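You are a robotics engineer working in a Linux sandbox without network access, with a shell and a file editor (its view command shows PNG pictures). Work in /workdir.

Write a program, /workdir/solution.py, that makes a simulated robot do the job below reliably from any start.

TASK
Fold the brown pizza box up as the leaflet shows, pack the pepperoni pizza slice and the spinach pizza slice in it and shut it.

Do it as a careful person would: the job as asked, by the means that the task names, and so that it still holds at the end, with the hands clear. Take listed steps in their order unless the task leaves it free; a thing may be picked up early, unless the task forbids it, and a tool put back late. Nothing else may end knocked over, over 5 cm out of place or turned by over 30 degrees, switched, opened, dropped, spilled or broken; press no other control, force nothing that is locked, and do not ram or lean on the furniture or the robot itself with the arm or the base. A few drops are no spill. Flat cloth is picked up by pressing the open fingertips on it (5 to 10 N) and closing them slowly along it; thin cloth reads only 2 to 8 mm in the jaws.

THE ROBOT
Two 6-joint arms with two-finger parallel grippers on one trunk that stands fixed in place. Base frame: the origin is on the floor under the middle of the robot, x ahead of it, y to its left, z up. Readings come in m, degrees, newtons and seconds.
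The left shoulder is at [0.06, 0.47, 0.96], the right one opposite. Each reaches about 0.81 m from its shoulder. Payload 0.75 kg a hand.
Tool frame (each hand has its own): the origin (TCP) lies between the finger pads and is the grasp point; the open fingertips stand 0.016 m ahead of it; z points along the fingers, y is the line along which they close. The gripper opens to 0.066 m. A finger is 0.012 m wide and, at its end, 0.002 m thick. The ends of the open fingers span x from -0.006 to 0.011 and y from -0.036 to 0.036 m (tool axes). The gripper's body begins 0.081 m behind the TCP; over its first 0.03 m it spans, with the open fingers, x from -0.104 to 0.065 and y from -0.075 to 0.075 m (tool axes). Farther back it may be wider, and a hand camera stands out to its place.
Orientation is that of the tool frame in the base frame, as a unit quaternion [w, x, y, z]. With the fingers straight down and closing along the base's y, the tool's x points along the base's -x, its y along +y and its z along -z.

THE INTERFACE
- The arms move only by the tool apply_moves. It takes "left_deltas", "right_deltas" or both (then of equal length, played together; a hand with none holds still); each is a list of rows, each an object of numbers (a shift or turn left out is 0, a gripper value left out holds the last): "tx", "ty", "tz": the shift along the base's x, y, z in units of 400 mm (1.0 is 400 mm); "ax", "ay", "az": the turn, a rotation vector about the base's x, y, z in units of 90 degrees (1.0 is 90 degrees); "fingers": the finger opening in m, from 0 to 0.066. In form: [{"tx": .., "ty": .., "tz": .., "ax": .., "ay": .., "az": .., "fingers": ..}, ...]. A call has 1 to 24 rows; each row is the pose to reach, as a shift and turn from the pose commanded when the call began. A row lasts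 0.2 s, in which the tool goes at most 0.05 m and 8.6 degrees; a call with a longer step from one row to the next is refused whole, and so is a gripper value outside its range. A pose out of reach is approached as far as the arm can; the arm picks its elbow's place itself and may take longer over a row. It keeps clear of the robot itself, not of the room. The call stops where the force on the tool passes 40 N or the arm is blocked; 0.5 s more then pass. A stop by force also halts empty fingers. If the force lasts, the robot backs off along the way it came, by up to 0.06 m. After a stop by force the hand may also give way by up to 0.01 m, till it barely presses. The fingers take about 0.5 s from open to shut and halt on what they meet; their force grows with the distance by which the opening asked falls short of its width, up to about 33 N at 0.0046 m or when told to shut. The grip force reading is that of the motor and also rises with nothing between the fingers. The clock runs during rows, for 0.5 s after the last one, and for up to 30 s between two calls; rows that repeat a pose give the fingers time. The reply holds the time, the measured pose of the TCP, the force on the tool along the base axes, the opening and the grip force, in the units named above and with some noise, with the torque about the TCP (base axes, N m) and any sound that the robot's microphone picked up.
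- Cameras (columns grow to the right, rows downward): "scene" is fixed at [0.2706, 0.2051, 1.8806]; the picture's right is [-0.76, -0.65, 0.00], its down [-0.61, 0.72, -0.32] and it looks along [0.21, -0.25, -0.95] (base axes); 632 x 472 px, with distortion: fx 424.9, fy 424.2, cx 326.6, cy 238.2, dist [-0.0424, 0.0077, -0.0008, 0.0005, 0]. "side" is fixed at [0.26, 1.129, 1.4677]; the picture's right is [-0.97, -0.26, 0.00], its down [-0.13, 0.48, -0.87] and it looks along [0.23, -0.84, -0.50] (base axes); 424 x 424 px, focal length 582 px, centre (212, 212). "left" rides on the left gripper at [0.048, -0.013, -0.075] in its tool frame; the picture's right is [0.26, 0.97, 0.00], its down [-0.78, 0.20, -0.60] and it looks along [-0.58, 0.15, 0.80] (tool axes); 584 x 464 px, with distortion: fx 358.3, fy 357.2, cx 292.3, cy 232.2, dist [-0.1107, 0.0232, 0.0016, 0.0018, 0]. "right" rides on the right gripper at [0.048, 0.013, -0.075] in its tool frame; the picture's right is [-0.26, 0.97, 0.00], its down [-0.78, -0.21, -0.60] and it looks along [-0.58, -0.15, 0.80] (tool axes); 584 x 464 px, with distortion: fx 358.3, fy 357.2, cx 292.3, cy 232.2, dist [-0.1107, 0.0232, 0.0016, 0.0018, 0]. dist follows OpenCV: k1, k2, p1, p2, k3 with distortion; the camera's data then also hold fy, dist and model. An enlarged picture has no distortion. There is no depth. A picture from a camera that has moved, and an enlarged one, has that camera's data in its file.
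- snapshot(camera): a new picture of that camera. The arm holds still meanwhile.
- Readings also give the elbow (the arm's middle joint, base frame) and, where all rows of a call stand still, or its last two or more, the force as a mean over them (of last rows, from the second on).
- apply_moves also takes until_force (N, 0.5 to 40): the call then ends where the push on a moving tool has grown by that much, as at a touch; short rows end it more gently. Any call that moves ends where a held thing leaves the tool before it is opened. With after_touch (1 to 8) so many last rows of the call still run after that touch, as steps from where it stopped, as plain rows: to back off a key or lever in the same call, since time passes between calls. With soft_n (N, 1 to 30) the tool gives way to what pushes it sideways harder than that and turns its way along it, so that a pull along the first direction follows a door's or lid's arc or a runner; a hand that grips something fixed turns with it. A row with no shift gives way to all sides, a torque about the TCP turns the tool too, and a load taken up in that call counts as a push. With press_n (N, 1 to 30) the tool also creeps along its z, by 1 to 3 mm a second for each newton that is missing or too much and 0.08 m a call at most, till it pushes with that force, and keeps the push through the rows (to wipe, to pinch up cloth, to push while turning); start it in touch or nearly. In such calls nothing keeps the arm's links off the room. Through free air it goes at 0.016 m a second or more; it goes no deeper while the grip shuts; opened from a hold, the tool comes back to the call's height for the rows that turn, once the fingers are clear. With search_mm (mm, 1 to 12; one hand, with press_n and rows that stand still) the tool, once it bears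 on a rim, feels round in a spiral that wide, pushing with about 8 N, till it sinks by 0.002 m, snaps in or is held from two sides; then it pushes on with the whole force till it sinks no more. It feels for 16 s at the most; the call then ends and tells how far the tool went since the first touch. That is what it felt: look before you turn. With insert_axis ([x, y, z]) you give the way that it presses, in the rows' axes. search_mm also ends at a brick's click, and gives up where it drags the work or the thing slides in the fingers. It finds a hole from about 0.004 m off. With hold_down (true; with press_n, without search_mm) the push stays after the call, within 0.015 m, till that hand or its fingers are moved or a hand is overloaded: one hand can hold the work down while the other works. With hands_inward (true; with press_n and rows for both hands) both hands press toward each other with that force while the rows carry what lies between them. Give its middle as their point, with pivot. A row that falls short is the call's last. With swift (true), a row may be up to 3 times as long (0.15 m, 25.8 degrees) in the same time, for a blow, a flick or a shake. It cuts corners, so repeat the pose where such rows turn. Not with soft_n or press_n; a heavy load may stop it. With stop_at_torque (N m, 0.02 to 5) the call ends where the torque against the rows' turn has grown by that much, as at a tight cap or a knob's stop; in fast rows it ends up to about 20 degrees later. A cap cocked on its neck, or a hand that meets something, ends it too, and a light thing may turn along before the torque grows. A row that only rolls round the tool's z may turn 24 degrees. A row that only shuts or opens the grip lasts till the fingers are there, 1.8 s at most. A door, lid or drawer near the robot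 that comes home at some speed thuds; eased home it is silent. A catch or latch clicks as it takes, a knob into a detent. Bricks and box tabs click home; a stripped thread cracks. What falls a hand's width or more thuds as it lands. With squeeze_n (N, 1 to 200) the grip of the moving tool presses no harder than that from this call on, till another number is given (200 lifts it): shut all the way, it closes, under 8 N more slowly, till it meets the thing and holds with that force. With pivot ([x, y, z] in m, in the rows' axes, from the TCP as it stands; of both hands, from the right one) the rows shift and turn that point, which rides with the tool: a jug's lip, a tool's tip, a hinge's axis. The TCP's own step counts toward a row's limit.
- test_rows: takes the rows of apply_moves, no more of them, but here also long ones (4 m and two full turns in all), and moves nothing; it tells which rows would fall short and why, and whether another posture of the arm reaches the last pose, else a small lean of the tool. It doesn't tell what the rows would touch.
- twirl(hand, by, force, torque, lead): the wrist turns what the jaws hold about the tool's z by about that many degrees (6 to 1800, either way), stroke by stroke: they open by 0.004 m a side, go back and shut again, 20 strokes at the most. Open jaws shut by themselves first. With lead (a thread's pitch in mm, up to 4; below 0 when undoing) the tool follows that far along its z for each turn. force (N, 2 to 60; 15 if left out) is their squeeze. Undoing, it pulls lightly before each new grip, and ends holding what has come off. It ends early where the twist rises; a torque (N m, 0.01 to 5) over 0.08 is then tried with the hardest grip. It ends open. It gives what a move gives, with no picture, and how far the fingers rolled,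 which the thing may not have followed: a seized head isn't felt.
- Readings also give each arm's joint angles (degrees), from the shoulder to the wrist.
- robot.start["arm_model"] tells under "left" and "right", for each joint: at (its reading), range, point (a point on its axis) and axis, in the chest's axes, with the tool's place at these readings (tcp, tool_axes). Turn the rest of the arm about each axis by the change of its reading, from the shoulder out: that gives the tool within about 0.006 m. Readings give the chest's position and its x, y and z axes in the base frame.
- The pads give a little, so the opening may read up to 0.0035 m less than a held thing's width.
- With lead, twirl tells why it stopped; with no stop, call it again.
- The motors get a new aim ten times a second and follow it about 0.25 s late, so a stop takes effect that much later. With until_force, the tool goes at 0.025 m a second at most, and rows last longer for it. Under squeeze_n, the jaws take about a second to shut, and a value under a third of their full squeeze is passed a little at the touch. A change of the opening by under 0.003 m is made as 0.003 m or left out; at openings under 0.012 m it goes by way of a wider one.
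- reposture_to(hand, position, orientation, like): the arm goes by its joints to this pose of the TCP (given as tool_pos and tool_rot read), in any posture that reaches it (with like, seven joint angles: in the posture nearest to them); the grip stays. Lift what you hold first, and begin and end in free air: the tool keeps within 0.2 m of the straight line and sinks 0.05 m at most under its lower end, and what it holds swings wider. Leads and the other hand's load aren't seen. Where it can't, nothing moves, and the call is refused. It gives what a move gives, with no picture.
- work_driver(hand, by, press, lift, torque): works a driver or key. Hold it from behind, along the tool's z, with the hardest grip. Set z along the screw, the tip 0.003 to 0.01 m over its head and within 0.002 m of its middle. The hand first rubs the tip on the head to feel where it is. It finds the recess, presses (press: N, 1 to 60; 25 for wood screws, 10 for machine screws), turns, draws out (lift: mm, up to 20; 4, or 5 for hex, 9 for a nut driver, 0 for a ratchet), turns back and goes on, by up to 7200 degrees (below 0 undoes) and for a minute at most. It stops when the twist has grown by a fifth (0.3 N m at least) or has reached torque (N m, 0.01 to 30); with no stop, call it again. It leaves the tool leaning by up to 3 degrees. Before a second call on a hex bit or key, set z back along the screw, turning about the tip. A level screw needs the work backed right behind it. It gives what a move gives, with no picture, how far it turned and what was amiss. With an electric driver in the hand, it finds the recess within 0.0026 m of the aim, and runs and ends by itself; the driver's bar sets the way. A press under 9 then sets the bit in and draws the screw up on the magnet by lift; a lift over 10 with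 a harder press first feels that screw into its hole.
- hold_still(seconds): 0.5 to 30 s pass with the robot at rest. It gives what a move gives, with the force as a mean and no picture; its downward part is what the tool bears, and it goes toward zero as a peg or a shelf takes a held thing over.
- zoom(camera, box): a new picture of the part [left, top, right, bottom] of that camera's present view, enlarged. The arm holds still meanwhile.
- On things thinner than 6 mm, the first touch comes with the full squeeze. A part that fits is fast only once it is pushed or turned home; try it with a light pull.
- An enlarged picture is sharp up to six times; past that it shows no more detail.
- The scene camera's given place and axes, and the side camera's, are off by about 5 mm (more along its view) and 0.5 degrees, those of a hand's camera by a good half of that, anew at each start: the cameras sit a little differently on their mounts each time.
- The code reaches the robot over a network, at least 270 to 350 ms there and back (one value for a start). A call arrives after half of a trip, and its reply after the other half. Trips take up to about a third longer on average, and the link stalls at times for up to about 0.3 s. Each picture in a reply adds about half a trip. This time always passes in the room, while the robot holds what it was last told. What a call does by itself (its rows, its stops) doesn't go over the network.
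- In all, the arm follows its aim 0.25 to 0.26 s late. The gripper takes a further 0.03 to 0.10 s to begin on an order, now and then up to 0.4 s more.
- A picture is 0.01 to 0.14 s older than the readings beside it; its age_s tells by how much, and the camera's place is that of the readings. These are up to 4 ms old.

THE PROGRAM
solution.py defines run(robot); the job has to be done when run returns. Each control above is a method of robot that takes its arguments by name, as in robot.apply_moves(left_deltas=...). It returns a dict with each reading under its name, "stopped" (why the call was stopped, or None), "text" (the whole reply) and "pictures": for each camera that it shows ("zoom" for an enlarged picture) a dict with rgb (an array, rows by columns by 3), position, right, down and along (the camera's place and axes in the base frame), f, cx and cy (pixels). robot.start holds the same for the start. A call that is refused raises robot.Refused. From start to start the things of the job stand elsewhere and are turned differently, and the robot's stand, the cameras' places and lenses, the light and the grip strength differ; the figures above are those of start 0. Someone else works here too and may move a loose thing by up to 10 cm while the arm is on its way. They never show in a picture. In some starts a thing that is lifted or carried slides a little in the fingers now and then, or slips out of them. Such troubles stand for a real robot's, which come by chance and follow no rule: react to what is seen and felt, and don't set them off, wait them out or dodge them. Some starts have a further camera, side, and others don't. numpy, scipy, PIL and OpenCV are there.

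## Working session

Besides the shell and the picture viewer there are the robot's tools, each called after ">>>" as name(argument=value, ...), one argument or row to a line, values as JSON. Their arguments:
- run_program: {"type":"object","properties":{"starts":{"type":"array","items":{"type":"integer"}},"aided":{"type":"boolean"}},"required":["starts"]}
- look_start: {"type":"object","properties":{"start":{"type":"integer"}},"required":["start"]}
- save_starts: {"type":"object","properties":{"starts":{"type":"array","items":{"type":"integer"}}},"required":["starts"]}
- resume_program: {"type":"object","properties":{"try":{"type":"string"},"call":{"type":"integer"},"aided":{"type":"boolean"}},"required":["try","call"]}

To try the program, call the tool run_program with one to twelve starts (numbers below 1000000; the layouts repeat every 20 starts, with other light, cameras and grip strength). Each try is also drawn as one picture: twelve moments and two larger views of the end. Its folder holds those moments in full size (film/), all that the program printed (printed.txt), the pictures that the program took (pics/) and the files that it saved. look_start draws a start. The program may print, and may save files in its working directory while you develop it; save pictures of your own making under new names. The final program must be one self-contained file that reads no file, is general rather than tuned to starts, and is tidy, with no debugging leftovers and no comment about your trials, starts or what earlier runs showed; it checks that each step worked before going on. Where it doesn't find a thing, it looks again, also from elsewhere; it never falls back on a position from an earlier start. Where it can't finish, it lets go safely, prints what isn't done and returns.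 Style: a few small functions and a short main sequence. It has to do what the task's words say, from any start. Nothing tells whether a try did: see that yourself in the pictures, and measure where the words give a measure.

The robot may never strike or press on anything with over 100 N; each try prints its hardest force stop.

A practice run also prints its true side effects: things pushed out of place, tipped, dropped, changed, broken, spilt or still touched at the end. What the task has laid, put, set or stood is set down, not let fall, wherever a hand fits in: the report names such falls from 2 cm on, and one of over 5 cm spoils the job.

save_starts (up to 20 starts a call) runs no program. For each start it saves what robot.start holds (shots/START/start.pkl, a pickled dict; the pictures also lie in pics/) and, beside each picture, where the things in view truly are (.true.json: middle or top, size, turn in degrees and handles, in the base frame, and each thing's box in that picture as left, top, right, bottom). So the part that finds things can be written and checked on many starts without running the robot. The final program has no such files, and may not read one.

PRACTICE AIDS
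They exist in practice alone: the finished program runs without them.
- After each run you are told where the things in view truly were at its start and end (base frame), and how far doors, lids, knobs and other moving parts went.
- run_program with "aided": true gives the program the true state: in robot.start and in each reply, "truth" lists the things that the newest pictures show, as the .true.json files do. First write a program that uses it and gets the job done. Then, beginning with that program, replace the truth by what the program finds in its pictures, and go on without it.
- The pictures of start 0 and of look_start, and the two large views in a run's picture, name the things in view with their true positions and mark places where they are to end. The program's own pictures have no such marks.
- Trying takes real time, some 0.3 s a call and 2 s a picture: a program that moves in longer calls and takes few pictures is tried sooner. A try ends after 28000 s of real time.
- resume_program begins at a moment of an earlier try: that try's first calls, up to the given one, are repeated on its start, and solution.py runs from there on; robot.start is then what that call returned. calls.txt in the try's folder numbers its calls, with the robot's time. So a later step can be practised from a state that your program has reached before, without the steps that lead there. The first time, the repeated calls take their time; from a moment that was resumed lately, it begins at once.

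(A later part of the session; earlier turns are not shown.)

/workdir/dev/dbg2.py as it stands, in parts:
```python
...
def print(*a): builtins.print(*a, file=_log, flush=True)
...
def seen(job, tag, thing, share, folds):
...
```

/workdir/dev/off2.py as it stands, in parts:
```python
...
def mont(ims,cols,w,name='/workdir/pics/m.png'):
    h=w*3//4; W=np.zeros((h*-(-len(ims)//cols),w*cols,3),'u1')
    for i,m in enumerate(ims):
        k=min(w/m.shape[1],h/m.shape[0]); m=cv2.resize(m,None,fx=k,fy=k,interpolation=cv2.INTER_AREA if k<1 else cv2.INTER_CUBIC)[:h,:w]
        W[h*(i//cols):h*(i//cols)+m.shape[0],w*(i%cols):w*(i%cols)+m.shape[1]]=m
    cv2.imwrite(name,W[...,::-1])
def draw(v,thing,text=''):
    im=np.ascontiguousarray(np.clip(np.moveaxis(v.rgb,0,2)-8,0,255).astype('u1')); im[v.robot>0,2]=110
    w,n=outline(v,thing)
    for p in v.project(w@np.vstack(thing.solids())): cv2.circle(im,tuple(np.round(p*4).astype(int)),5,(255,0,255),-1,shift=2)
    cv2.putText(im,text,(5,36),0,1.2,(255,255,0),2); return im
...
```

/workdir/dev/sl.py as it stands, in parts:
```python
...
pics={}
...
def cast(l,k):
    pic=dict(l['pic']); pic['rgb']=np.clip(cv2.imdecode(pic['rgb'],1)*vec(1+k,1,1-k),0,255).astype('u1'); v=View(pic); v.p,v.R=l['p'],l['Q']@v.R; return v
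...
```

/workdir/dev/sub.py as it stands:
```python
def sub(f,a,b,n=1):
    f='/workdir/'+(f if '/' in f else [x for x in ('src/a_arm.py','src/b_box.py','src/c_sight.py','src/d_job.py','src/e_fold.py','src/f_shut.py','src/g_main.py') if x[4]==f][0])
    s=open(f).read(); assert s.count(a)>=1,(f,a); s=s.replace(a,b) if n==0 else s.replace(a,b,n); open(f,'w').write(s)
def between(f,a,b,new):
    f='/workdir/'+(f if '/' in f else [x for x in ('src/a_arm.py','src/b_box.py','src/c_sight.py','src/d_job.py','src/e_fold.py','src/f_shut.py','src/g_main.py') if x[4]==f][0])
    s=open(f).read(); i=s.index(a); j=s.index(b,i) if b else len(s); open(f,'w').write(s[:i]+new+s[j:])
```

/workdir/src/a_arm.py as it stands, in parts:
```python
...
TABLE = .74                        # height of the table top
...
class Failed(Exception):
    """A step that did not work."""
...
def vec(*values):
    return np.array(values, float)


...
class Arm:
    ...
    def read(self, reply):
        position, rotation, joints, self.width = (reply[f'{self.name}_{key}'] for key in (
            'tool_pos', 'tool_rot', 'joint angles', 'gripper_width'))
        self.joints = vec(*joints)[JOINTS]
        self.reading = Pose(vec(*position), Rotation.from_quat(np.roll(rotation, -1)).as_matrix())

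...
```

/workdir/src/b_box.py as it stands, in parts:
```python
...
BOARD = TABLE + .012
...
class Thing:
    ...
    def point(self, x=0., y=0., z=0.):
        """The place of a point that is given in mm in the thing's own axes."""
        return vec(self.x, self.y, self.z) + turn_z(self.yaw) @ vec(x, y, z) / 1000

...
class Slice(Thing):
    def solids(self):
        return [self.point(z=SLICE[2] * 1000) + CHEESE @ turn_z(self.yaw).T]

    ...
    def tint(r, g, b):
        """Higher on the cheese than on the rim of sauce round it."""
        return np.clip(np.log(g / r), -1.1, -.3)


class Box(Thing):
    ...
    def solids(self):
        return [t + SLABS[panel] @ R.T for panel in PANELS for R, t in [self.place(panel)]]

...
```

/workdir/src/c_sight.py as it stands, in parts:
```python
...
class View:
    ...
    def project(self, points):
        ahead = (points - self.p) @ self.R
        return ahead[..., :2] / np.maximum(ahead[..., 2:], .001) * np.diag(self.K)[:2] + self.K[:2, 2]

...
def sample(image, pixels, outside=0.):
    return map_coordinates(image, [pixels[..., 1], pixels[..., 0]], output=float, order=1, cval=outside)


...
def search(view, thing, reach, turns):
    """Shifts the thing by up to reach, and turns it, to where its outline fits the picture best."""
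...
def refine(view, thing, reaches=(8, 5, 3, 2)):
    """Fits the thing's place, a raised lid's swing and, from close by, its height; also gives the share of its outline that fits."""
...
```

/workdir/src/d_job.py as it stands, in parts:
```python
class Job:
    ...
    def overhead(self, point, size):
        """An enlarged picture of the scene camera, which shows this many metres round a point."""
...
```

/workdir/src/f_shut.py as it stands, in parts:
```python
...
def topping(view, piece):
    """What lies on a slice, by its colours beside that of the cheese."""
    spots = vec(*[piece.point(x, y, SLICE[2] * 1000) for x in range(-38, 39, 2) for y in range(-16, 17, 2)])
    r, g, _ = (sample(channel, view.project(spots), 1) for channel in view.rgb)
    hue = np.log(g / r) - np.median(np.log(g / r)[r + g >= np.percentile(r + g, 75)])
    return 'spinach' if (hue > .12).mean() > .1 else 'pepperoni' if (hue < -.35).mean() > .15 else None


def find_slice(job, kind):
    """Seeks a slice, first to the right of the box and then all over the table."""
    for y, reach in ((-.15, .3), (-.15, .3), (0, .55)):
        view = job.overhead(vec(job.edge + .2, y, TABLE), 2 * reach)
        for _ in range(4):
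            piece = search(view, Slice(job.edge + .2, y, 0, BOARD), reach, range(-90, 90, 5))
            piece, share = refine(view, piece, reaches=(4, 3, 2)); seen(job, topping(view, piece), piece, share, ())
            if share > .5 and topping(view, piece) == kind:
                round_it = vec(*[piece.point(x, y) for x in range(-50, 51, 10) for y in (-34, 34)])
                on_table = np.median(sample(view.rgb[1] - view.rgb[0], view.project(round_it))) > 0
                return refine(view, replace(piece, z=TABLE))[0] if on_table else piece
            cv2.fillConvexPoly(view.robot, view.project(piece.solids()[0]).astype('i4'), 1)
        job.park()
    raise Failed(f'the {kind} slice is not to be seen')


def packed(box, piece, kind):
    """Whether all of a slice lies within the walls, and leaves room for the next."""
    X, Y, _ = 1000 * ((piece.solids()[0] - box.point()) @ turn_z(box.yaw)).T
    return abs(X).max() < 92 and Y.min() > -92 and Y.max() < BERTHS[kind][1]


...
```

```bash
cd /workdir && sed -i 's/np.clip(np.log(g \/ r), -1.1, -.3)/np.clip(np.log(g \/ r), -1.1, 0)/' src/b_box.py && sed -n '/== 13/,/== 15/p' runs/084_start36/log.txt | cut -c1-150; grep -h "pepperoni (\|spinach (" runs/090*/log.txt | awk '{print $2,$4,$5,$6,$7,$8}' | sort -k2 -n | awk '$2>.6' | head -8
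```

```text
== 13 pack pepperoni
[487]   look (0.405,0.086,-181) 0.99 d=[0.  1.1] 0.7 swing=62/59
[490]   confirm (0.405,0.085,-180) 0.91 d=[ 0.4 -0.1] 1.7 
[498]   look (0.423,0.004,-160) 0.98 d=[0.6 2.1] 0.8 swing=60/nan
[499]   spinach (0.583,-0.261,-23) 0.93 d=[0.1 6.9] 0.5 
[499]   pepperoni (0.456,-0.219,-15) 0.93 d=[1.7 4.4] 0.5 
[502]   hand (0.455,-0.220,-16) 0.93 d=[1.5 3.1] 0.5 
      z 0.0002
[507] put: iw=91 wt=88 ([0.422, 0.002], -161, 0) r[0 0 0]F[-3 -6  4]w44
[512]   look (0.422,0.004,-160) 0.98 d=[0.4 1.6] 1.1 swing=60/nan
[513]   spinach (0.583,-0.261,-23) 0.93 d=[-0.  7.] 0.4 
[513]   pepperoni (0.425,0.048,20) 0.93 d=[-2.4 -1.4] 1.4 
SAVED s14 at call 513
== 14 pack spinach
[514]   look (0.423,0.004,-160) 0.95 d=[0.6 1.8] 1.0 swing=60/nan
[515]   spinach (0.583,-0.261,-23) 0.93 d=[0.1 6.9] 0.5 
[518]   hand (0.586,-0.263,-22) 0.78 d=[2.5 4.9] 0.6 
      z -0.0004
[523] put:  ([0.422, 0.002], -161, 0) r[-2 -1 -1]F[0 0 3]w46
[528]   look (0.422,0.004,-160) 0.98 d=[0.4 1.6] 0.9 swing=60/nan
[529]   spinach (0.429,-0.024,21) 0.93 d=[-2.  -0.2] 1.0 
SAVED s15 at call 529
== 15 shut
pepperoni 0.88 d=[-5.4 5.5] -0.1 
spinach 0.88 d=[-5.8 6. ] 0.1
pepperoni 0.90 d=[-2.9 9.7] 0.6 
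pepperoni 0.90 d=[6.3 5.4] 0.7 
pepperoni 0.91 d=[-1.7 2.1] -0.9 
pepperoni 0.91 d=[-6.6 1.8] -0.2 
pepperoni 0.91 d=[-6.6 1.9] -0.2 
pepperoni 0.91 d=[0.5 2.6] 0.7 
```

```bash
cd /workdir && cat > /tmp/a.py <<'E'
exec(open('/workdir/dev/sl.py').read().split('for hi in')[0])
l=pics['084_start36',513]; print([(n,t['centre'],t['yaw']) for n,t in l['truth'].items() if 'slice' in n]); ims=[]
for k in (0,.06):
    v=cast(l,k)
    for i in range(3):
        p,s=refine(v,search(v,Slice(.55,-.15,0,BOARD),.3,range(-90,90,5)),(4,3,2)); print(k,p,s,topping(v,p)); ims.append(draw(v,p))
        cv2.fillConvexPoly(v.robot, v.project(p.solids()[0]).astype('i4'), 1)
mont(ims,3,500)
E
python3 /tmp/a.py | sed 's/np.float64//g' | cut -c1-200
```

```text
78
[('pepperoni pizza slice', [0.427, 0.049, 0.754], -71.0), ('spinach pizza slice', [0.583, -0.268, 0.763], -113.0)]
0 Slice(x=(0.5829533858539027), y=(-0.26108882154914004), yaw=(-22.550300664066114), z=(0.752), folds={}, swing=0.0) 0.927536231884058 spinach
0 Slice(x=(0.43819716039765094), y=(0.07828563676124868), yaw=(-69.55437600544128), z=(0.752), folds={}, swing=0.0) 0.36231884057971014 spinach
0 Slice(x=(0.3941950688584015), y=(0.06199227602700885), yaw=(-69.90620747316053), z=(0.752), folds={}, swing=0.0) 0.44680851063829785 spinach
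0.06 Slice(x=(0.5830256877873191), y=(-0.2610986982179145), yaw=(-22.50213814147746), z=(0.752), folds={}, swing=0.0) 0.927536231884058 spinach
0.06 Slice(x=(0.4381638629016245), y=(0.07826267800669437), yaw=(-69.69307640722006), z=(0.752), folds={}, swing=0.0) 0.36231884057971014 spinach
0.06 Slice(x=(0.3718446796328167), y=(-0.20429378554873143), yaw=(71.48779972450531), z=(0.752), folds={}, swing=0.0) 0.36231884057971014 None
```

```bash
cd /workdir && cat > /tmp/e.py <<'E'
exec(open('/workdir/dev/sub.py').read())
between('f','def find_slice','def packed','''def find_slice(job, kind):
    """Seeks a slice in the box, then to the right of it, then on the rest of the table."""
    places = [(job.box.x, job.box.y, .07)] + [(job.edge + .2, y, .2) for y in (-.27, -.1, -.5, .2)]
    for x, y, reach in places:
        view = job.overhead(vec(x, y, TABLE), 2 * reach + .12)
        for _ in range(3):
            piece = search(view, Slice(x, y, 0, BOARD), reach, range(-90, 90, 5))
            piece, share = refine(view, piece, reaches=(4, 3, 2)); seen(job, topping(view, piece), piece, share, ())
            if share > .55 and topping(view, piece) == kind:
                round_it = vec(*[piece.point(x, y) for x in range(-50, 51, 10) for y in (-34, 34)])
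                on_table = np.median(sample(view.rgb[1] - view.rgb[0], view.project(round_it))) > 0
                return refine(view, replace(piece, z=TABLE))[0] if on_table else piece
            cv2.fillConvexPoly(view.robot, view.project(piece.solids()[0]).astype('i4'), 1)
    raise Failed(f'the {kind} slice is not to be seen')


''')
E
python3 /tmp/e.py; cat > /tmp/a.py <<'E'
exec(open('/workdir/dev/sl.py').read().split('for hi in')[0])
for k in (-.06,.06):
    ranks=[];false=[];t0=time.time()
    for key,l in pics.items():
        B=l['before']; v=cast(l,k)
        for x,y,reach in ((B['x'],B['y'],.07),(.55,-.27,.2)):
            T=[t for n,t in l['truth'].items() if 'slice' in n and (t['centre'][1]>-.1)==(reach<.1)]; got=0
            if reach>.1 and len(ranks)%3: continue
            for i in range(3):
                p,s=refine(v,search(v,Slice(x,y,0,BOARD),reach,range(-90,90,5)),(4,3,2)); top=topping(v,p)
                if T and min(np.hypot(p.x-t['centre'][0],p.y-t['centre'][1]) for t in T)<.025 and s>.55 and top: ranks.append(i); got+=1
                else: false.append((round(s,2),top))
                cv2.fillConvexPoly(v.robot, v.project(p.solids()[0]).astype('i4'), 1)
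            if got!=len(T): print('  missed',key,reach,got,len(T))
    print(k,np.bincount(ranks),'false',sorted([f for f in false if f[1]])[-6:],max(f[0] for f in false),time.time()-t0,flush=True)
E
python3 /tmp/a.py | sed 's/np.float64//g' | cut -c1-250; sed -n '/== 13/,/== 15/p' runs/079_start35/log.txt | cut -c1-200
```

```text
78
  missed ('090_start47', 523) 0.07 3 2
-0.06 [88 29  1] false [((0.37), 'spinach'), ((0.42), 'pepperoni'), ((0.47), 'pepperoni'), ((0.48), 'pepperoni'), ((0.49), 'pepperoni'), ((0.52), 'spinach')] 0.53 75.68537020683289
  missed ('090_start44', 512) 0.07 3 2
  missed ('090_start47', 523) 0.07 3 2
0.06 [87 28  2] false [((0.35), 'pepperoni'), ((0.36), 'spinach'), ((0.38), 'pepperoni'), ((0.43), 'pepperoni'), ((0.44), 'pepperoni'), ((0.51), 'pepperoni')] 0.51 64.31688046455383
== 13 pack pepperoni
[142]   look (0.418,0.081,-181) 0.90 d=[ 7.9 -7.8] 1.2 swing=63/59
[145]   confirm (0.417,0.082,-181) 0.88 d=[ 7.5 -7.4] 1.1 
[153]   look (0.430,-0.001,-160) 0.94 d=[ 5.3 -5. ] 1.2 swing=61/nan
[154]   pepperoni (0.500,-0.274,-13) 0.88 d=[-0.   5.7] 0.7 
[157]   hand (0.508,-0.283,-14) 0.46 d=[ 8.4 -2.8] -0.2 
[163] put: l=19 ([0.425, 0.004], -161, 0) r[-2  0 -1]F[-2 -4  3]w44
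[168]   look (0.430,-0.001,-160) 0.94 d=[ 4.9 -4.7] 1.1 swing=62/nan
[169]   pepperoni (0.414,0.036,21) 0.93 d=[ 5.8 -5.1] -0.2 
SAVED s14 at call 169
== 14 pack spinach
[170]   look (0.430,-0.001,-160) 0.93 d=[ 5.1 -4.7] 1.1 swing=62/nan
[171]   pepperoni (0.414,0.036,21) 0.93 d=[ 5.8 -5.1] -0.1 
[171]   spinach (0.630,-0.312,-21) 0.75 d=[-1.4  7. ] -0.4 
[174]   hand (0.636,-0.323,-21) 0.46 d=[ 4.9 -4.2] -0.2 
STOP 177 stopped in row 5 (right hand): the held thing left the tool; the commanded pose is now the measured one
pack: a move was stopped: stopped in row 5 (right hand): the held thing left the tool; the commanded pose is now the measured one
[179] MISS: f=67 ([0.425, 0.004], -161, 0) r[4 1 7]F[ 2  0 -2]w0
[185]   look (0.430,-0.001,-160) 0.94 d=[ 5.  -4.6] 1.1 swing=62/nan
[186]   pepperoni (0.414,0.036,21) 0.93 d=[ 5.7 -5.1] -0.1 
[186]   spinach (0.623,-0.311,-21) 0.75 d=[-5.   8.8] -0.3 
[189]   hand (0.634,-0.324,-22) 0.46 d=[ 6.  -3.9] -0.6 
[195] put:  ([0.425, 0.004], -161, 0) r[-3  1 -1]F[0 1 2]w46
[200]   look (0.430,-0.001,-160) 0.94 d=[ 5.1 -5.1] 1.2 swing=61/nan
[201]   pepperoni (0.414,0.036,21) 0.93 d=[ 5.8 -5.2] -0.1 
[201]   spinach (0.429,-0.030,21) 0.91 d=[ 2.4 -3.6] -0.3 
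SAVED s15 at call 201
== 15 shut
```

```bash
cd /workdir && wc -l src/*.py && cat src/a_arm.py src/b_box.py
```

```text
  346 src/a_arm.py
  115 src/b_box.py
  188 src/c_sight.py
  120 src/d_job.py
  300 src/e_fold.py
  157 src/f_shut.py
   46 src/g_main.py
 1272 total
"""Folds the pizza box, packs the two slices in it and shuts it."""
import re
from contextlib import suppress
from dataclasses import dataclass, field, replace

import cv2
import numpy as np
from scipy.ndimage import gaussian_filter, map_coordinates
from scipy.optimize import least_squares
from scipy.spatial.transform import Rotation

TABLE = .74                        # height of the table top
TIP = .016                         # the fingertips stand this far ahead of the TCP
WRIST = .2                         # and the wrist this far behind it
OPEN = .066
SET = 4                            # seconds that a crease needs to set
UP = np.array([0., 0, 1])
SIDES = {'left': 1, 'right': -1}
FLIPS = 1, -1                      # a hand can do most things either way round


class Failed(Exception):
    """A step that did not work."""


# ---------------------------------------------------------------- geometry (metres and degrees)

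def vec(*values):
    return np.array(values, float)


def turn(rotation_vector):
    return cv2.Rodrigues(np.radians(np.array(rotation_vector, float)))[0]


def turn_z(angle):
    return turn([0, 0, angle])


def angle_of(R):
    return np.degrees(Rotation.from_matrix(R).as_rotvec())


def frame(z, y):
    """The tool's axes, from the way that the fingers point and the line along which they close."""
    z = z / np.linalg.norm(z)
    y = y - z * (y @ z)
    y = y / np.linalg.norm(y)
    return np.c_[np.cross(y, z), y, z]


def slanted(bearing, steep, roll=0):
    """Fingers that point down toward a bearing; unrolled, they are side by side."""
    return turn_z(bearing) @ turn([0, 90 + steep, 0]) @ turn_z(roll)


@dataclass(frozen=True)
class Pose:
    """An aim for a hand: the TCP, the tool's axes, the opening (None keeps it) and the force to lean on with."""
    p: np.ndarray
    R: np.ndarray
    fingers: float = None
    push: np.ndarray = field(default_factory=lambda: np.zeros(3))

    def but(self, **changes):
        return replace(self, **changes)

    def away(self, up=0., back=0.):
        return Pose(self.p + up * UP - back * self.R[:, 2], self.R, self.fingers)

    def toward(self, other, share):
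        return Pose(self.p + share * (other.p - self.p), turn(share * angle_of(other.R @ self.R.T)) @ self.R,
                    other.fingers, self.push + share * (other.push - self.push))

    def steps_to(self, other, step, degrees):
        return int(np.ceil(max(np.linalg.norm(other.p - self.p) / step, np.linalg.norm(other.push - self.push) / 3,
                               np.linalg.norm(angle_of(other.R @ self.R.T)) / degrees, .01)))


def tips_at(point, R, fingers=None, side=0):
    """The pose that has the tip of one finger (side -1 or 1), or the middle between the tips, at a point."""
    return Pose(point - R @ vec(0, side * (fingers or 0) / 2, TIP), R, fingers)


# ---------------------------------------------------------------- the arms

JOINTS = [0, 1, 3, 4, 5, 6]
STIFFNESS = vec(72, 220, 170, 60, 65, 12)      # N m per radian
SAG = vec(0, 2.3, 1.7, 2, 1, 0)                # degrees for each metre of the hand's lever
LAG = vec([.12, .15, .35, .2, .22, .15], [0, 1.4, .35, .5, .6, 0])    # friction: degrees, and more by the lever
# How far off the readings may be: joints (degrees), shoulder (mm, degrees), camera mount (mm, degrees).
FLAWS = vec(1.2, .8, .8, 2.5, 2.5, 2.5, 12, 12, 4, .5, .5, 3, 3, 3, .4, .4, .4)
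# Points on the gripper's body, its camera and the wrist, in the tool's axes.
HULL = vec(*[(x, y, z) for z in (-.081, -.111) for x, w in ((.02, .075), (-.02, .075), (-.104, .025)) for y in (w, -w)],
           (.062, 0, -.065), *[turn_z(angle) @ (.035, 0, z) for z in np.arange(-.22, -.11, .005) for angle in range(0, 360, 45)])
TRUNK = .178, .84                  # a hand has to keep ahead of this x, or above this z


def intrusion(pose):
    """How far a hand would have to go forward to be clear of the robot's trunk."""
    x, _, z = (pose.p + HULL @ pose.R.T).T
    return np.max(TRUNK[0] - x[z < TRUNK[1]], initial=0)


class Arm:
    """One arm: where its hand truly is, and what to tell the soft joints so that it comes to a pose."""

    def __init__(self, name, start):
        model = start['arm_model'][name]
        self.name, self.flaws = name, np.zeros(len(FLAWS))
        self.axis, self.point, self.zero, self.range = (vec(*model[key])[JOINTS] for key in ('axis', 'point', 'at', 'range'))
        self.axis /= np.linalg.norm(self.axis, axis=1)[:, None]
        self.point += start['chest position']
        self.tool = vec(*model['tcp']) + start['chest position'], Rotation.from_matrix(vec(*model['tool_axes']).T).as_matrix()
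        self.read(start)
        self.sent = self.reading
        self.restart(self.width)

    def read(self, reply):
        position, rotation, joints, self.width = (reply[f'{self.name}_{key}'] for key in (
            'tool_pos', 'tool_rot', 'joint angles', 'gripper_width'))
        self.joints = vec(*joints)[JOINTS]
        self.reading = Pose(vec(*position), Rotation.from_quat(np.roll(rotation, -1)).as_matrix())

    def restart(self, fingers):
        """Takes the present pose for the aim."""
        self.aim, self.q, self.drift = self.pose.but(fingers=fingers), self.joints.copy(), np.zeros(6)

    @property
    def pose(self):
        p, R, _ = self.true(self.joints)
        return Pose(p + self.reading.p - self.chain(self.joints)[0], R)

    def chain(self, q):
        """The TCP, the tool's axes and their change per degree of each joint, as the robot reckons them."""
        R, t, axes, points = np.eye(3), np.zeros(3), [], []
        for axis, point, angle in zip(self.axis, self.point, q - self.zero):
            axes.append(R @ axis)
            points.append(R @ point + t)
            Q = turn(axis * angle)
            t, R = t + R @ (point - Q @ point), R @ Q
        p = R @ self.tool[0] + t
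        return p, R @ self.tool[1], np.c_[np.radians(np.cross(axes, p - points)), axes].T

    def true(self, q):
        p, R, J = self.chain(q + self.flaws[:6])
        Q, shoulder = turn([*self.flaws[9:11], 0]), self.point[1]
        return shoulder + Q @ (p - shoulder) + self.flaws[6:9] / 1000, Q @ R, J

    def solve(self, pose, q):
        """The joint angles near q for a pose, or None where it is out of reach."""
        weight, (low, high) = vec(1, 1, 1, .003, .003, .003), self.range.T
        for _ in range(30):
            p, R, J = self.true(q)
            miss, J = np.r_[pose.p - p, angle_of(pose.R @ R.T)] * weight, J * weight[:, None]
            if np.linalg.norm(miss) < 1e-4:
                break
            step = np.linalg.solve(J.T @ J + 2e-8 * np.eye(6), J.T @ miss)
            q = np.clip(q + step * min(1, 20 / abs(step).max()), low, high)
        return q if np.linalg.norm(miss) < .003 else None

    def command(self, pose):
        """The pose to send, allowing for the joints' offsets, sag and friction and for the push that is wanted."""
        q = self.solve(pose, self.q)
        if q is None:
            raise Failed(f'the {self.name} hand does not reach {pose.p.round(2)}')
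        self.drift, self.q = np.clip(self.drift + (q - self.q) / .15, -1, 1), q
        J = np.degrees(self.chain(q)[2][:3])
        lead = SAG * J[2] + (LAG[0] + LAG[1] * abs(J[2])) * self.drift + np.degrees(J.T @ pose.push / STIFFNESS)
        sent = Pose(*self.chain(np.clip(q + lead, *self.range.T))[:2], pose.fingers)
        return sent.but(p=sent.p + vec(intrusion(sent), 0, 0))

    def halted(self):
        """The command that a stop leaves: it holds the arm where it is, against its weight."""
        return Pose(*self.chain(self.joints + SAG * np.degrees(self.chain(self.joints)[2][2]))[:2])

    def shortfall(self):
        """The force that would take the hand the rest of the way to its aim."""
        J = np.degrees(self.chain(self.q)[2][:3])
        return np.linalg.solve(J / STIFFNESS @ J.T, self.aim.p - self.pose.p)

    def seeds(self, pose):
        """Joint angles that come near a pose, with the wrist bent either way."""
        q, wrist = np.r_[0, 30, 80, 0, 0, 0.], pose.p - WRIST * pose.R[:, 2]
        for _ in range(12):
            p, R, J = self.true(q)
            lever = J[:3, :3] - np.radians(np.cross(J[3:, :3].T, WRIST * R[:, 2])).T
            q[:3] = np.clip(q[:3] + np.clip(np.linalg.solve(lever, wrist - p + WRIST * R[:, 2]), -20, 20), *self.range[:3].T)
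        _, R, J = self.true(q)
        axes = frame(J[3:, 3], J[3:, 4])
        twist, bend, roll = Rotation.from_matrix(axes.T @ pose.R @ R.T @ axes).as_euler('ZYZ', degrees=True)
        return [np.r_[q[:3], twist, bend, roll], np.r_[q[:3], twist % 360 - 180, -bend, roll % 360 - 180]]

    def posture(self, path):
        """How well the arm can follow a path, and the joint angles to begin it with (None if it cannot)."""
        poses, best = path[:1], (-np.inf, None)
        for a, b in zip(path, path[1:]):
            n = a.steps_to(b, .04, 8)
            poses += [a.toward(b, (i + 1) / n) for i in range(n)]
        cramped = max(map(intrusion, poses)) / .005
        for seed in self.seeds(poses[0]) * int(cramped < 4):
            track = [seed]
            for pose in poses:
                track.append(self.solve(pose, track[-1]))
                if track[-1] is None:
                    break
            else:
                track = vec(*track[1:])
                room = np.minimum(track - self.range[:, 0], self.range[:, 1] - track).min(0) / [10, 3, 3, 12, 6, 12]
                calm = 25 / (1 + abs(np.diff(track, axis=0, prepend=track[:1])).max())
                score = min(room.min(), calm, abs(track[:, 4]).min() / 8 - 1, 2) - cramped - abs(track[0] - self.q).sum() / 2000
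                best = max(best, (score, track[0]), key=lambda option: option[0])
        return best

    def row(self, pose):
        values = np.r_[(pose.p - self.sent.p) / .4, angle_of(pose.R @ self.sent.R.T) / 90]
        row = dict(zip(('tx', 'ty', 'tz', 'ax', 'ay', 'az'), values.tolist()))
        return row if pose.fingers is None else row | {'fingers': float(np.clip(pose.fingers, 0, OPEN))}


class Body:
    """The link to the robot, and what its two hands have in common."""

    def __init__(self, robot):
        self.robot, self.heard = robot, ''
        self.hands = Hand('left', self), Hand('right', self)

    def ask(self, control, **arguments):
        try:
            return getattr(self.robot, control)(**arguments)
        except self.robot.Refused as refusal:
            raise Failed(f'the robot refused {control}: {refusal}')

    def call(self, control, sent, **arguments):
        """Runs a control that leaves the hands with these commands, unless it is stopped; tells why it was."""
        reply = self.ask(control, **arguments)
        stop = reply['stopped'] or ' '.join(re.findall('.*out of reach.*', reply['text']))
        for hand in self.hands:
            hand.read(reply)
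            hand.sent = hand.halted() if stop else sent.get(hand, hand.sent)
        self.heard += ' '.join(re.findall('heard:.*', reply['text']))
        return stop

    def move(self, paths, step=.03, degrees=6, wait=0., squeeze=None, stops=8):
        """Moves hands together through their lists of poses, and waits at the end for some seconds."""
        rows = []
        for aims in zip(*paths.values()):
            legs = [(hand, hand.aim, aim) for hand, aim in zip(paths, aims)]
            n = max(old.steps_to(new, step, degrees) for _, old, new in legs)
            rows += [{hand: hand.command(old.toward(new, (i + 1) / n)) for hand, old, new in legs} for i in range(n)]
            for hand, old, new in legs:
                hand.aim = new.but(fingers=old.fingers) if new.fingers is None else new
        self.play(rows + rows[-1:] * round(wait / .2), {'squeeze_n': squeeze} if squeeze else {}, stops)

    def follow(self, paths, force):
        """Keeps hands to their paths against a load, leaning on it as hard as is needed, up to this force."""
        pushes = {hand: hand.aim.push for hand in paths}
        for aims in zip(*paths.values()):
            for _ in range(3):
                self.move({hand: [aim.but(push=pushes[hand])] for hand, aim in zip(paths, aims)}, step=.005)
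                for hand in paths:
                    push = pushes[hand] + .7 * hand.shortfall()
                    pushes[hand] = push * force / max(force, np.linalg.norm(push))
                if all(np.linalg.norm(hand.aim.p - hand.pose.p) < .003 for hand in paths):
                    break

    def play(self, rows, options, stops):
        """Sends rows of poses, and goes on after so many harmless stops: card slid in the fingers, or a row fell just short."""
        idle = {}
        while rows:
            last, part = {hand: hand.sent for hand in rows[0] | idle}, []
            while rows and len(part) < 24:
                row = idle | rows[0]
                n = max(last[hand].steps_to(row[hand], .047, 8.2) for hand in row)
                last = {hand: last[hand].toward(row[hand], 1 / n) for hand in row}
                part.append(last)
                rows = rows[n == 1:]
            commands = {hand: hand.sent.but(fingers=None) for hand in self.hands} | last
            deltas = {f'{hand.name}_deltas': [hand.row(row[hand]) for row in part] for hand in last}
            stop = self.call('apply_moves', commands, **deltas, **options)
            if stop and not (stops and re.search(r'held thing|short by 0.00\d* m and [0-3]\.', stop)):
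                raise Failed(f'a move was stopped: {stop}')
            if stop:
                done = int(re.search(r'\d+', stop)[0]) - ('held thing' in stop)
                idle, stops, rows = commands, stops - 1, part[done:] + rows


class Hand(Arm):
    """Moves one arm along paths of true poses."""

    def __init__(self, name, body):
        super().__init__(name, body.robot.start)
        self.body, self.free_air = body, TABLE + .15

    def move(self, path, **how):
        self.body.move({self: path if isinstance(path, list) else [path]}, **how)

    def grip(self, width, squeeze=None, wait=.8):
        """Sets the fingers where the hand is, and gives the opening that they come to."""
        self.move(self.aim.but(fingers=width), squeeze=squeeze, wait=wait)
        return self.width

    def pinch(self, squeeze):
        if not .001 < self.grip(0, squeeze, wait=1.2) < .015:
            raise Failed(f'the {self.name} hand missed the card')

    def bend(self, path, **how):
        """Takes the pinched card along a path, and holds it there till its crease has set."""
        self.move(path, wait=SET, **how)
        if self.width < .001:
            raise Failed(f'the {self.name} hand has lost the card')

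    def release(self, width):
        self.grip(width, wait=.4)
        self.move(self.aim.away(back=.06), step=.025)

    def lift(self):
        self.move([self.aim.away(), self.aim.away(.07)], step=.025)

    def aloft(self, pose):
        """The pose in free air over another, drawn toward the shoulder where the arm would be stretched."""
        high = pose.away(max(0, self.free_air - pose.p[2]))
        x, y, z = high.p - WRIST * high.R[:, 2] - self.point[1]
        return high.but(p=high.p - vec(x, y, 0) * max(0, 1 - np.sqrt(.585 ** 2 - z * z) / np.hypot(x, y)))

    def begin(self, ways):
        """Of several ways to do a thing, each a list of paths, takes the one that suits the arm and goes above its start."""
        postures = [self.posture(sum(way, [self.aloft(way[0][0])])) for way in ways]
        (_, q), way = max(zip(postures, ways), key=lambda option: option[0][0])
        if q is None:
            raise Failed(f'the {self.name} hand has no way to {way[0][0].p.round(2)}')
        if self.pose.p[2] < self.free_air - .02:
            self.move(self.aloft(self.aim))
        p, R, _ = self.chain(q)
        stop = self.body.call('reposture_to', {self: Pose(p, R)}, hand=self.name, position=p.tolist(), like=np.insert(q, 2, 0).tolist(),
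                              orientation=np.roll(Rotation.from_matrix(R).as_quat(), 1).tolist())
        if stop:
            raise Failed(f'the {self.name} arm was stopped on its way: {stop}')
        self.aim, self.q, self.drift = self.aloft(way[0][0]).but(fingers=self.aim.fingers), q, np.sign(q - self.q)
        return way

    def park(self):
        """Takes the hand out of the scene camera's view of the work."""
        spot = Pose(vec(.28, .64 * SIDES[self.name], 1.03), slanted(0, 90))
        if np.linalg.norm(self.aim.p - spot.p) > .08:
            self.begin([[[spot]]])


# ---------------------------------------------------------------- the things

def mirrored(half):
    return half + [(-x, y) for x, y in half[::-1]]


def blank_panels():
    """The blank in mm, from the middle of its base, y toward the front wall: parent, hinge (point, axis), outline."""
    panels = {
        'base': (None, None, mirrored([(91.5, -96.7), (91.5, 96.5)])),
        'front wall': ('base', (0, 96.5, 1, 0), mirrored([(92.9, 96.5), (92.9, 144.6)])),
        'wall top': ('front wall', (0, 144.6, 1, 0), mirrored([(88.5, 144.6), (88.5, 151.4)])),
        'inner wall': ('wall top', (0, 151.4, 1, 0), mirrored([(88.5, 151.4), (85.1, 196.7)])),
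        'back wall': ('base', (0, -96.7, -1, 0), mirrored([(91.5, -144.8), (91.5, -96.7)])),
        'lid': ('back wall', (0, -144.8, -1, 0), mirrored([(87.3, -327.5), (87.3, -144.8)])),
        'flap': ('lid', (0, -327.5, -1, 0), mirrored([(69.8, -367.3), (81.6, -327.5)])),
    }
    for side, k in SIDES.items():
        for name, parent, (x, y, ax, ay), corners in (
                ('side', 'base', (91.5, 0, 0, -1), [(91.5, -93.4), (139.6, -93.4), (139.6, 93.4), (91.5, 93.4)]),
                ('front ear', f'{side} side', (0, 93.4, 1, 0),
                 [(95.1, 93.4), (137.4, 93.4), (137.4, 132.6), (127.4, 152.3), (95.1, 152.3)]),
                ('back ear', f'{side} side', (0, -93.4, -1, 0),
                 [(95.1, -148.7), (127.2, -148.7), (137.3, -129.3), (137.3, -93.4), (95.1, -93.4)]),
                ('wing', 'lid', (87.3, 0, 0, -1),
                 [(87.3, -321.7), (126.6, -305.7), (126.6, -195.5), (119, -180), (110.7, -167), (96.7, -154.4), (87.3, -151.5)]),
                ('tab', 'inner wall', (0, 0, 0, 0), [(67.7, 196.7), (65.3, 199.7), (35, 199.7), (32.7, 196.7)])):
            panels[f'{side} {name}'] = parent, (k * x, y, ax, k * ay), [(k * u, v) for u, v in corners]
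    return panels


PANELS = blank_panels()
CARD = 3                           # mm
SLABS = {name: vec(*[(x, y, z) for z in (CARD / 2, -CARD / 2) for x, y in panel[2]]) / 1000 for name, panel in PANELS.items()}
SLICE = vec(.1, .052, .022)
CHEESE = vec(*[(x, y, 0) for x, y in mirrored([(45.5, -21.5), (45.5, 21.5)])]) / 1000
BOARD = TABLE + .012


@dataclass(frozen=True)
class Thing:
    """Something that lies level: its middle and how it is turned."""
    x: float
    y: float
    yaw: float
    z: float = TABLE
    folds: dict = field(default_factory=dict)
    swing: float = 0.              # of a lid: 0 is flat, 180 is shut

    def at(self, x, y, yaw):
        return replace(self, x=x, y=y, yaw=yaw)

    def bent(self, folds):
        return replace(self, folds=self.folds | folds)

    def point(self, x=0., y=0., z=0.):
        """The place of a point that is given in mm in the thing's own axes."""
        return vec(self.x, self.y, self.z) + turn_z(self.yaw) @ vec(x, y, z) / 1000

    def off(self, other):
        """How far, at most, its main part lies from that of another."""
        return np.hypot(self.x - other.x, self.y - other.y) + .1 * np.radians(abs(self.yaw - other.yaw))


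class Slice(Thing):
    def solids(self):
        return [self.point(z=SLICE[2] * 1000) + CHEESE @ turn_z(self.yaw).T]

    @staticmethod
    def tint(r, g, b):
        """Higher on the cheese than on the rim of sauce round it."""
        return np.clip(np.log(g / r), -1.1, 0)


class Box(Thing):
    def angle(self, panel):
        """How far a panel is folded; the back wall and the lid share the swing."""
        wall = min(89., .68 * self.swing)
        return self.folds.get(panel, {'back wall': wall, 'lid': self.swing - wall}.get(panel, 0.))

    def place(self, panel):
        """The turn and the shift that take a panel from its place in the flat blank to where it is."""
        parent, hinge, _ = PANELS[panel]
        if parent is None:
            return turn_z(self.yaw), self.point(z=CARD / 2)
        R, t = self.place(parent)
        Q, pivot = turn(vec(*hinge[2:], 0) * self.angle(panel)), vec(*hinge[:2], 0) / 1000
        return R @ Q, t + R @ (pivot - Q @ pivot)

    def on(self, panel, x, y, z=0.):
        """The place of a point of a panel, given in mm as in the flat blank."""
        R, t = self.place(panel)
        return t + R @ vec(x, y, z) / 1000

    def hold(self, panel, angle, xy, along, flip):
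        """Fingers on the two faces of a panel that is folded this far; their tips are at xy and point along."""
        box = self.bent({panel: angle})
        R = box.place(panel)[0]
        return tips_at(box.on(panel, *xy), frame(R @ vec(*along, 0), flip * R[:, 2]))

    def facing(self, bearing, steep, roll=0):
        return slanted(self.yaw + bearing, steep, roll)

    def swung(self, swing):
        return replace(self, swing=swing)

    def solids(self):
        return [t + SLABS[panel] @ R.T for panel in PANELS for R, t in [self.place(panel)]]

    @staticmethod
    def tint(r, g, b):
        """Higher on brown card than on the table and the floor."""
        return np.log(r * r / (g * b))
```

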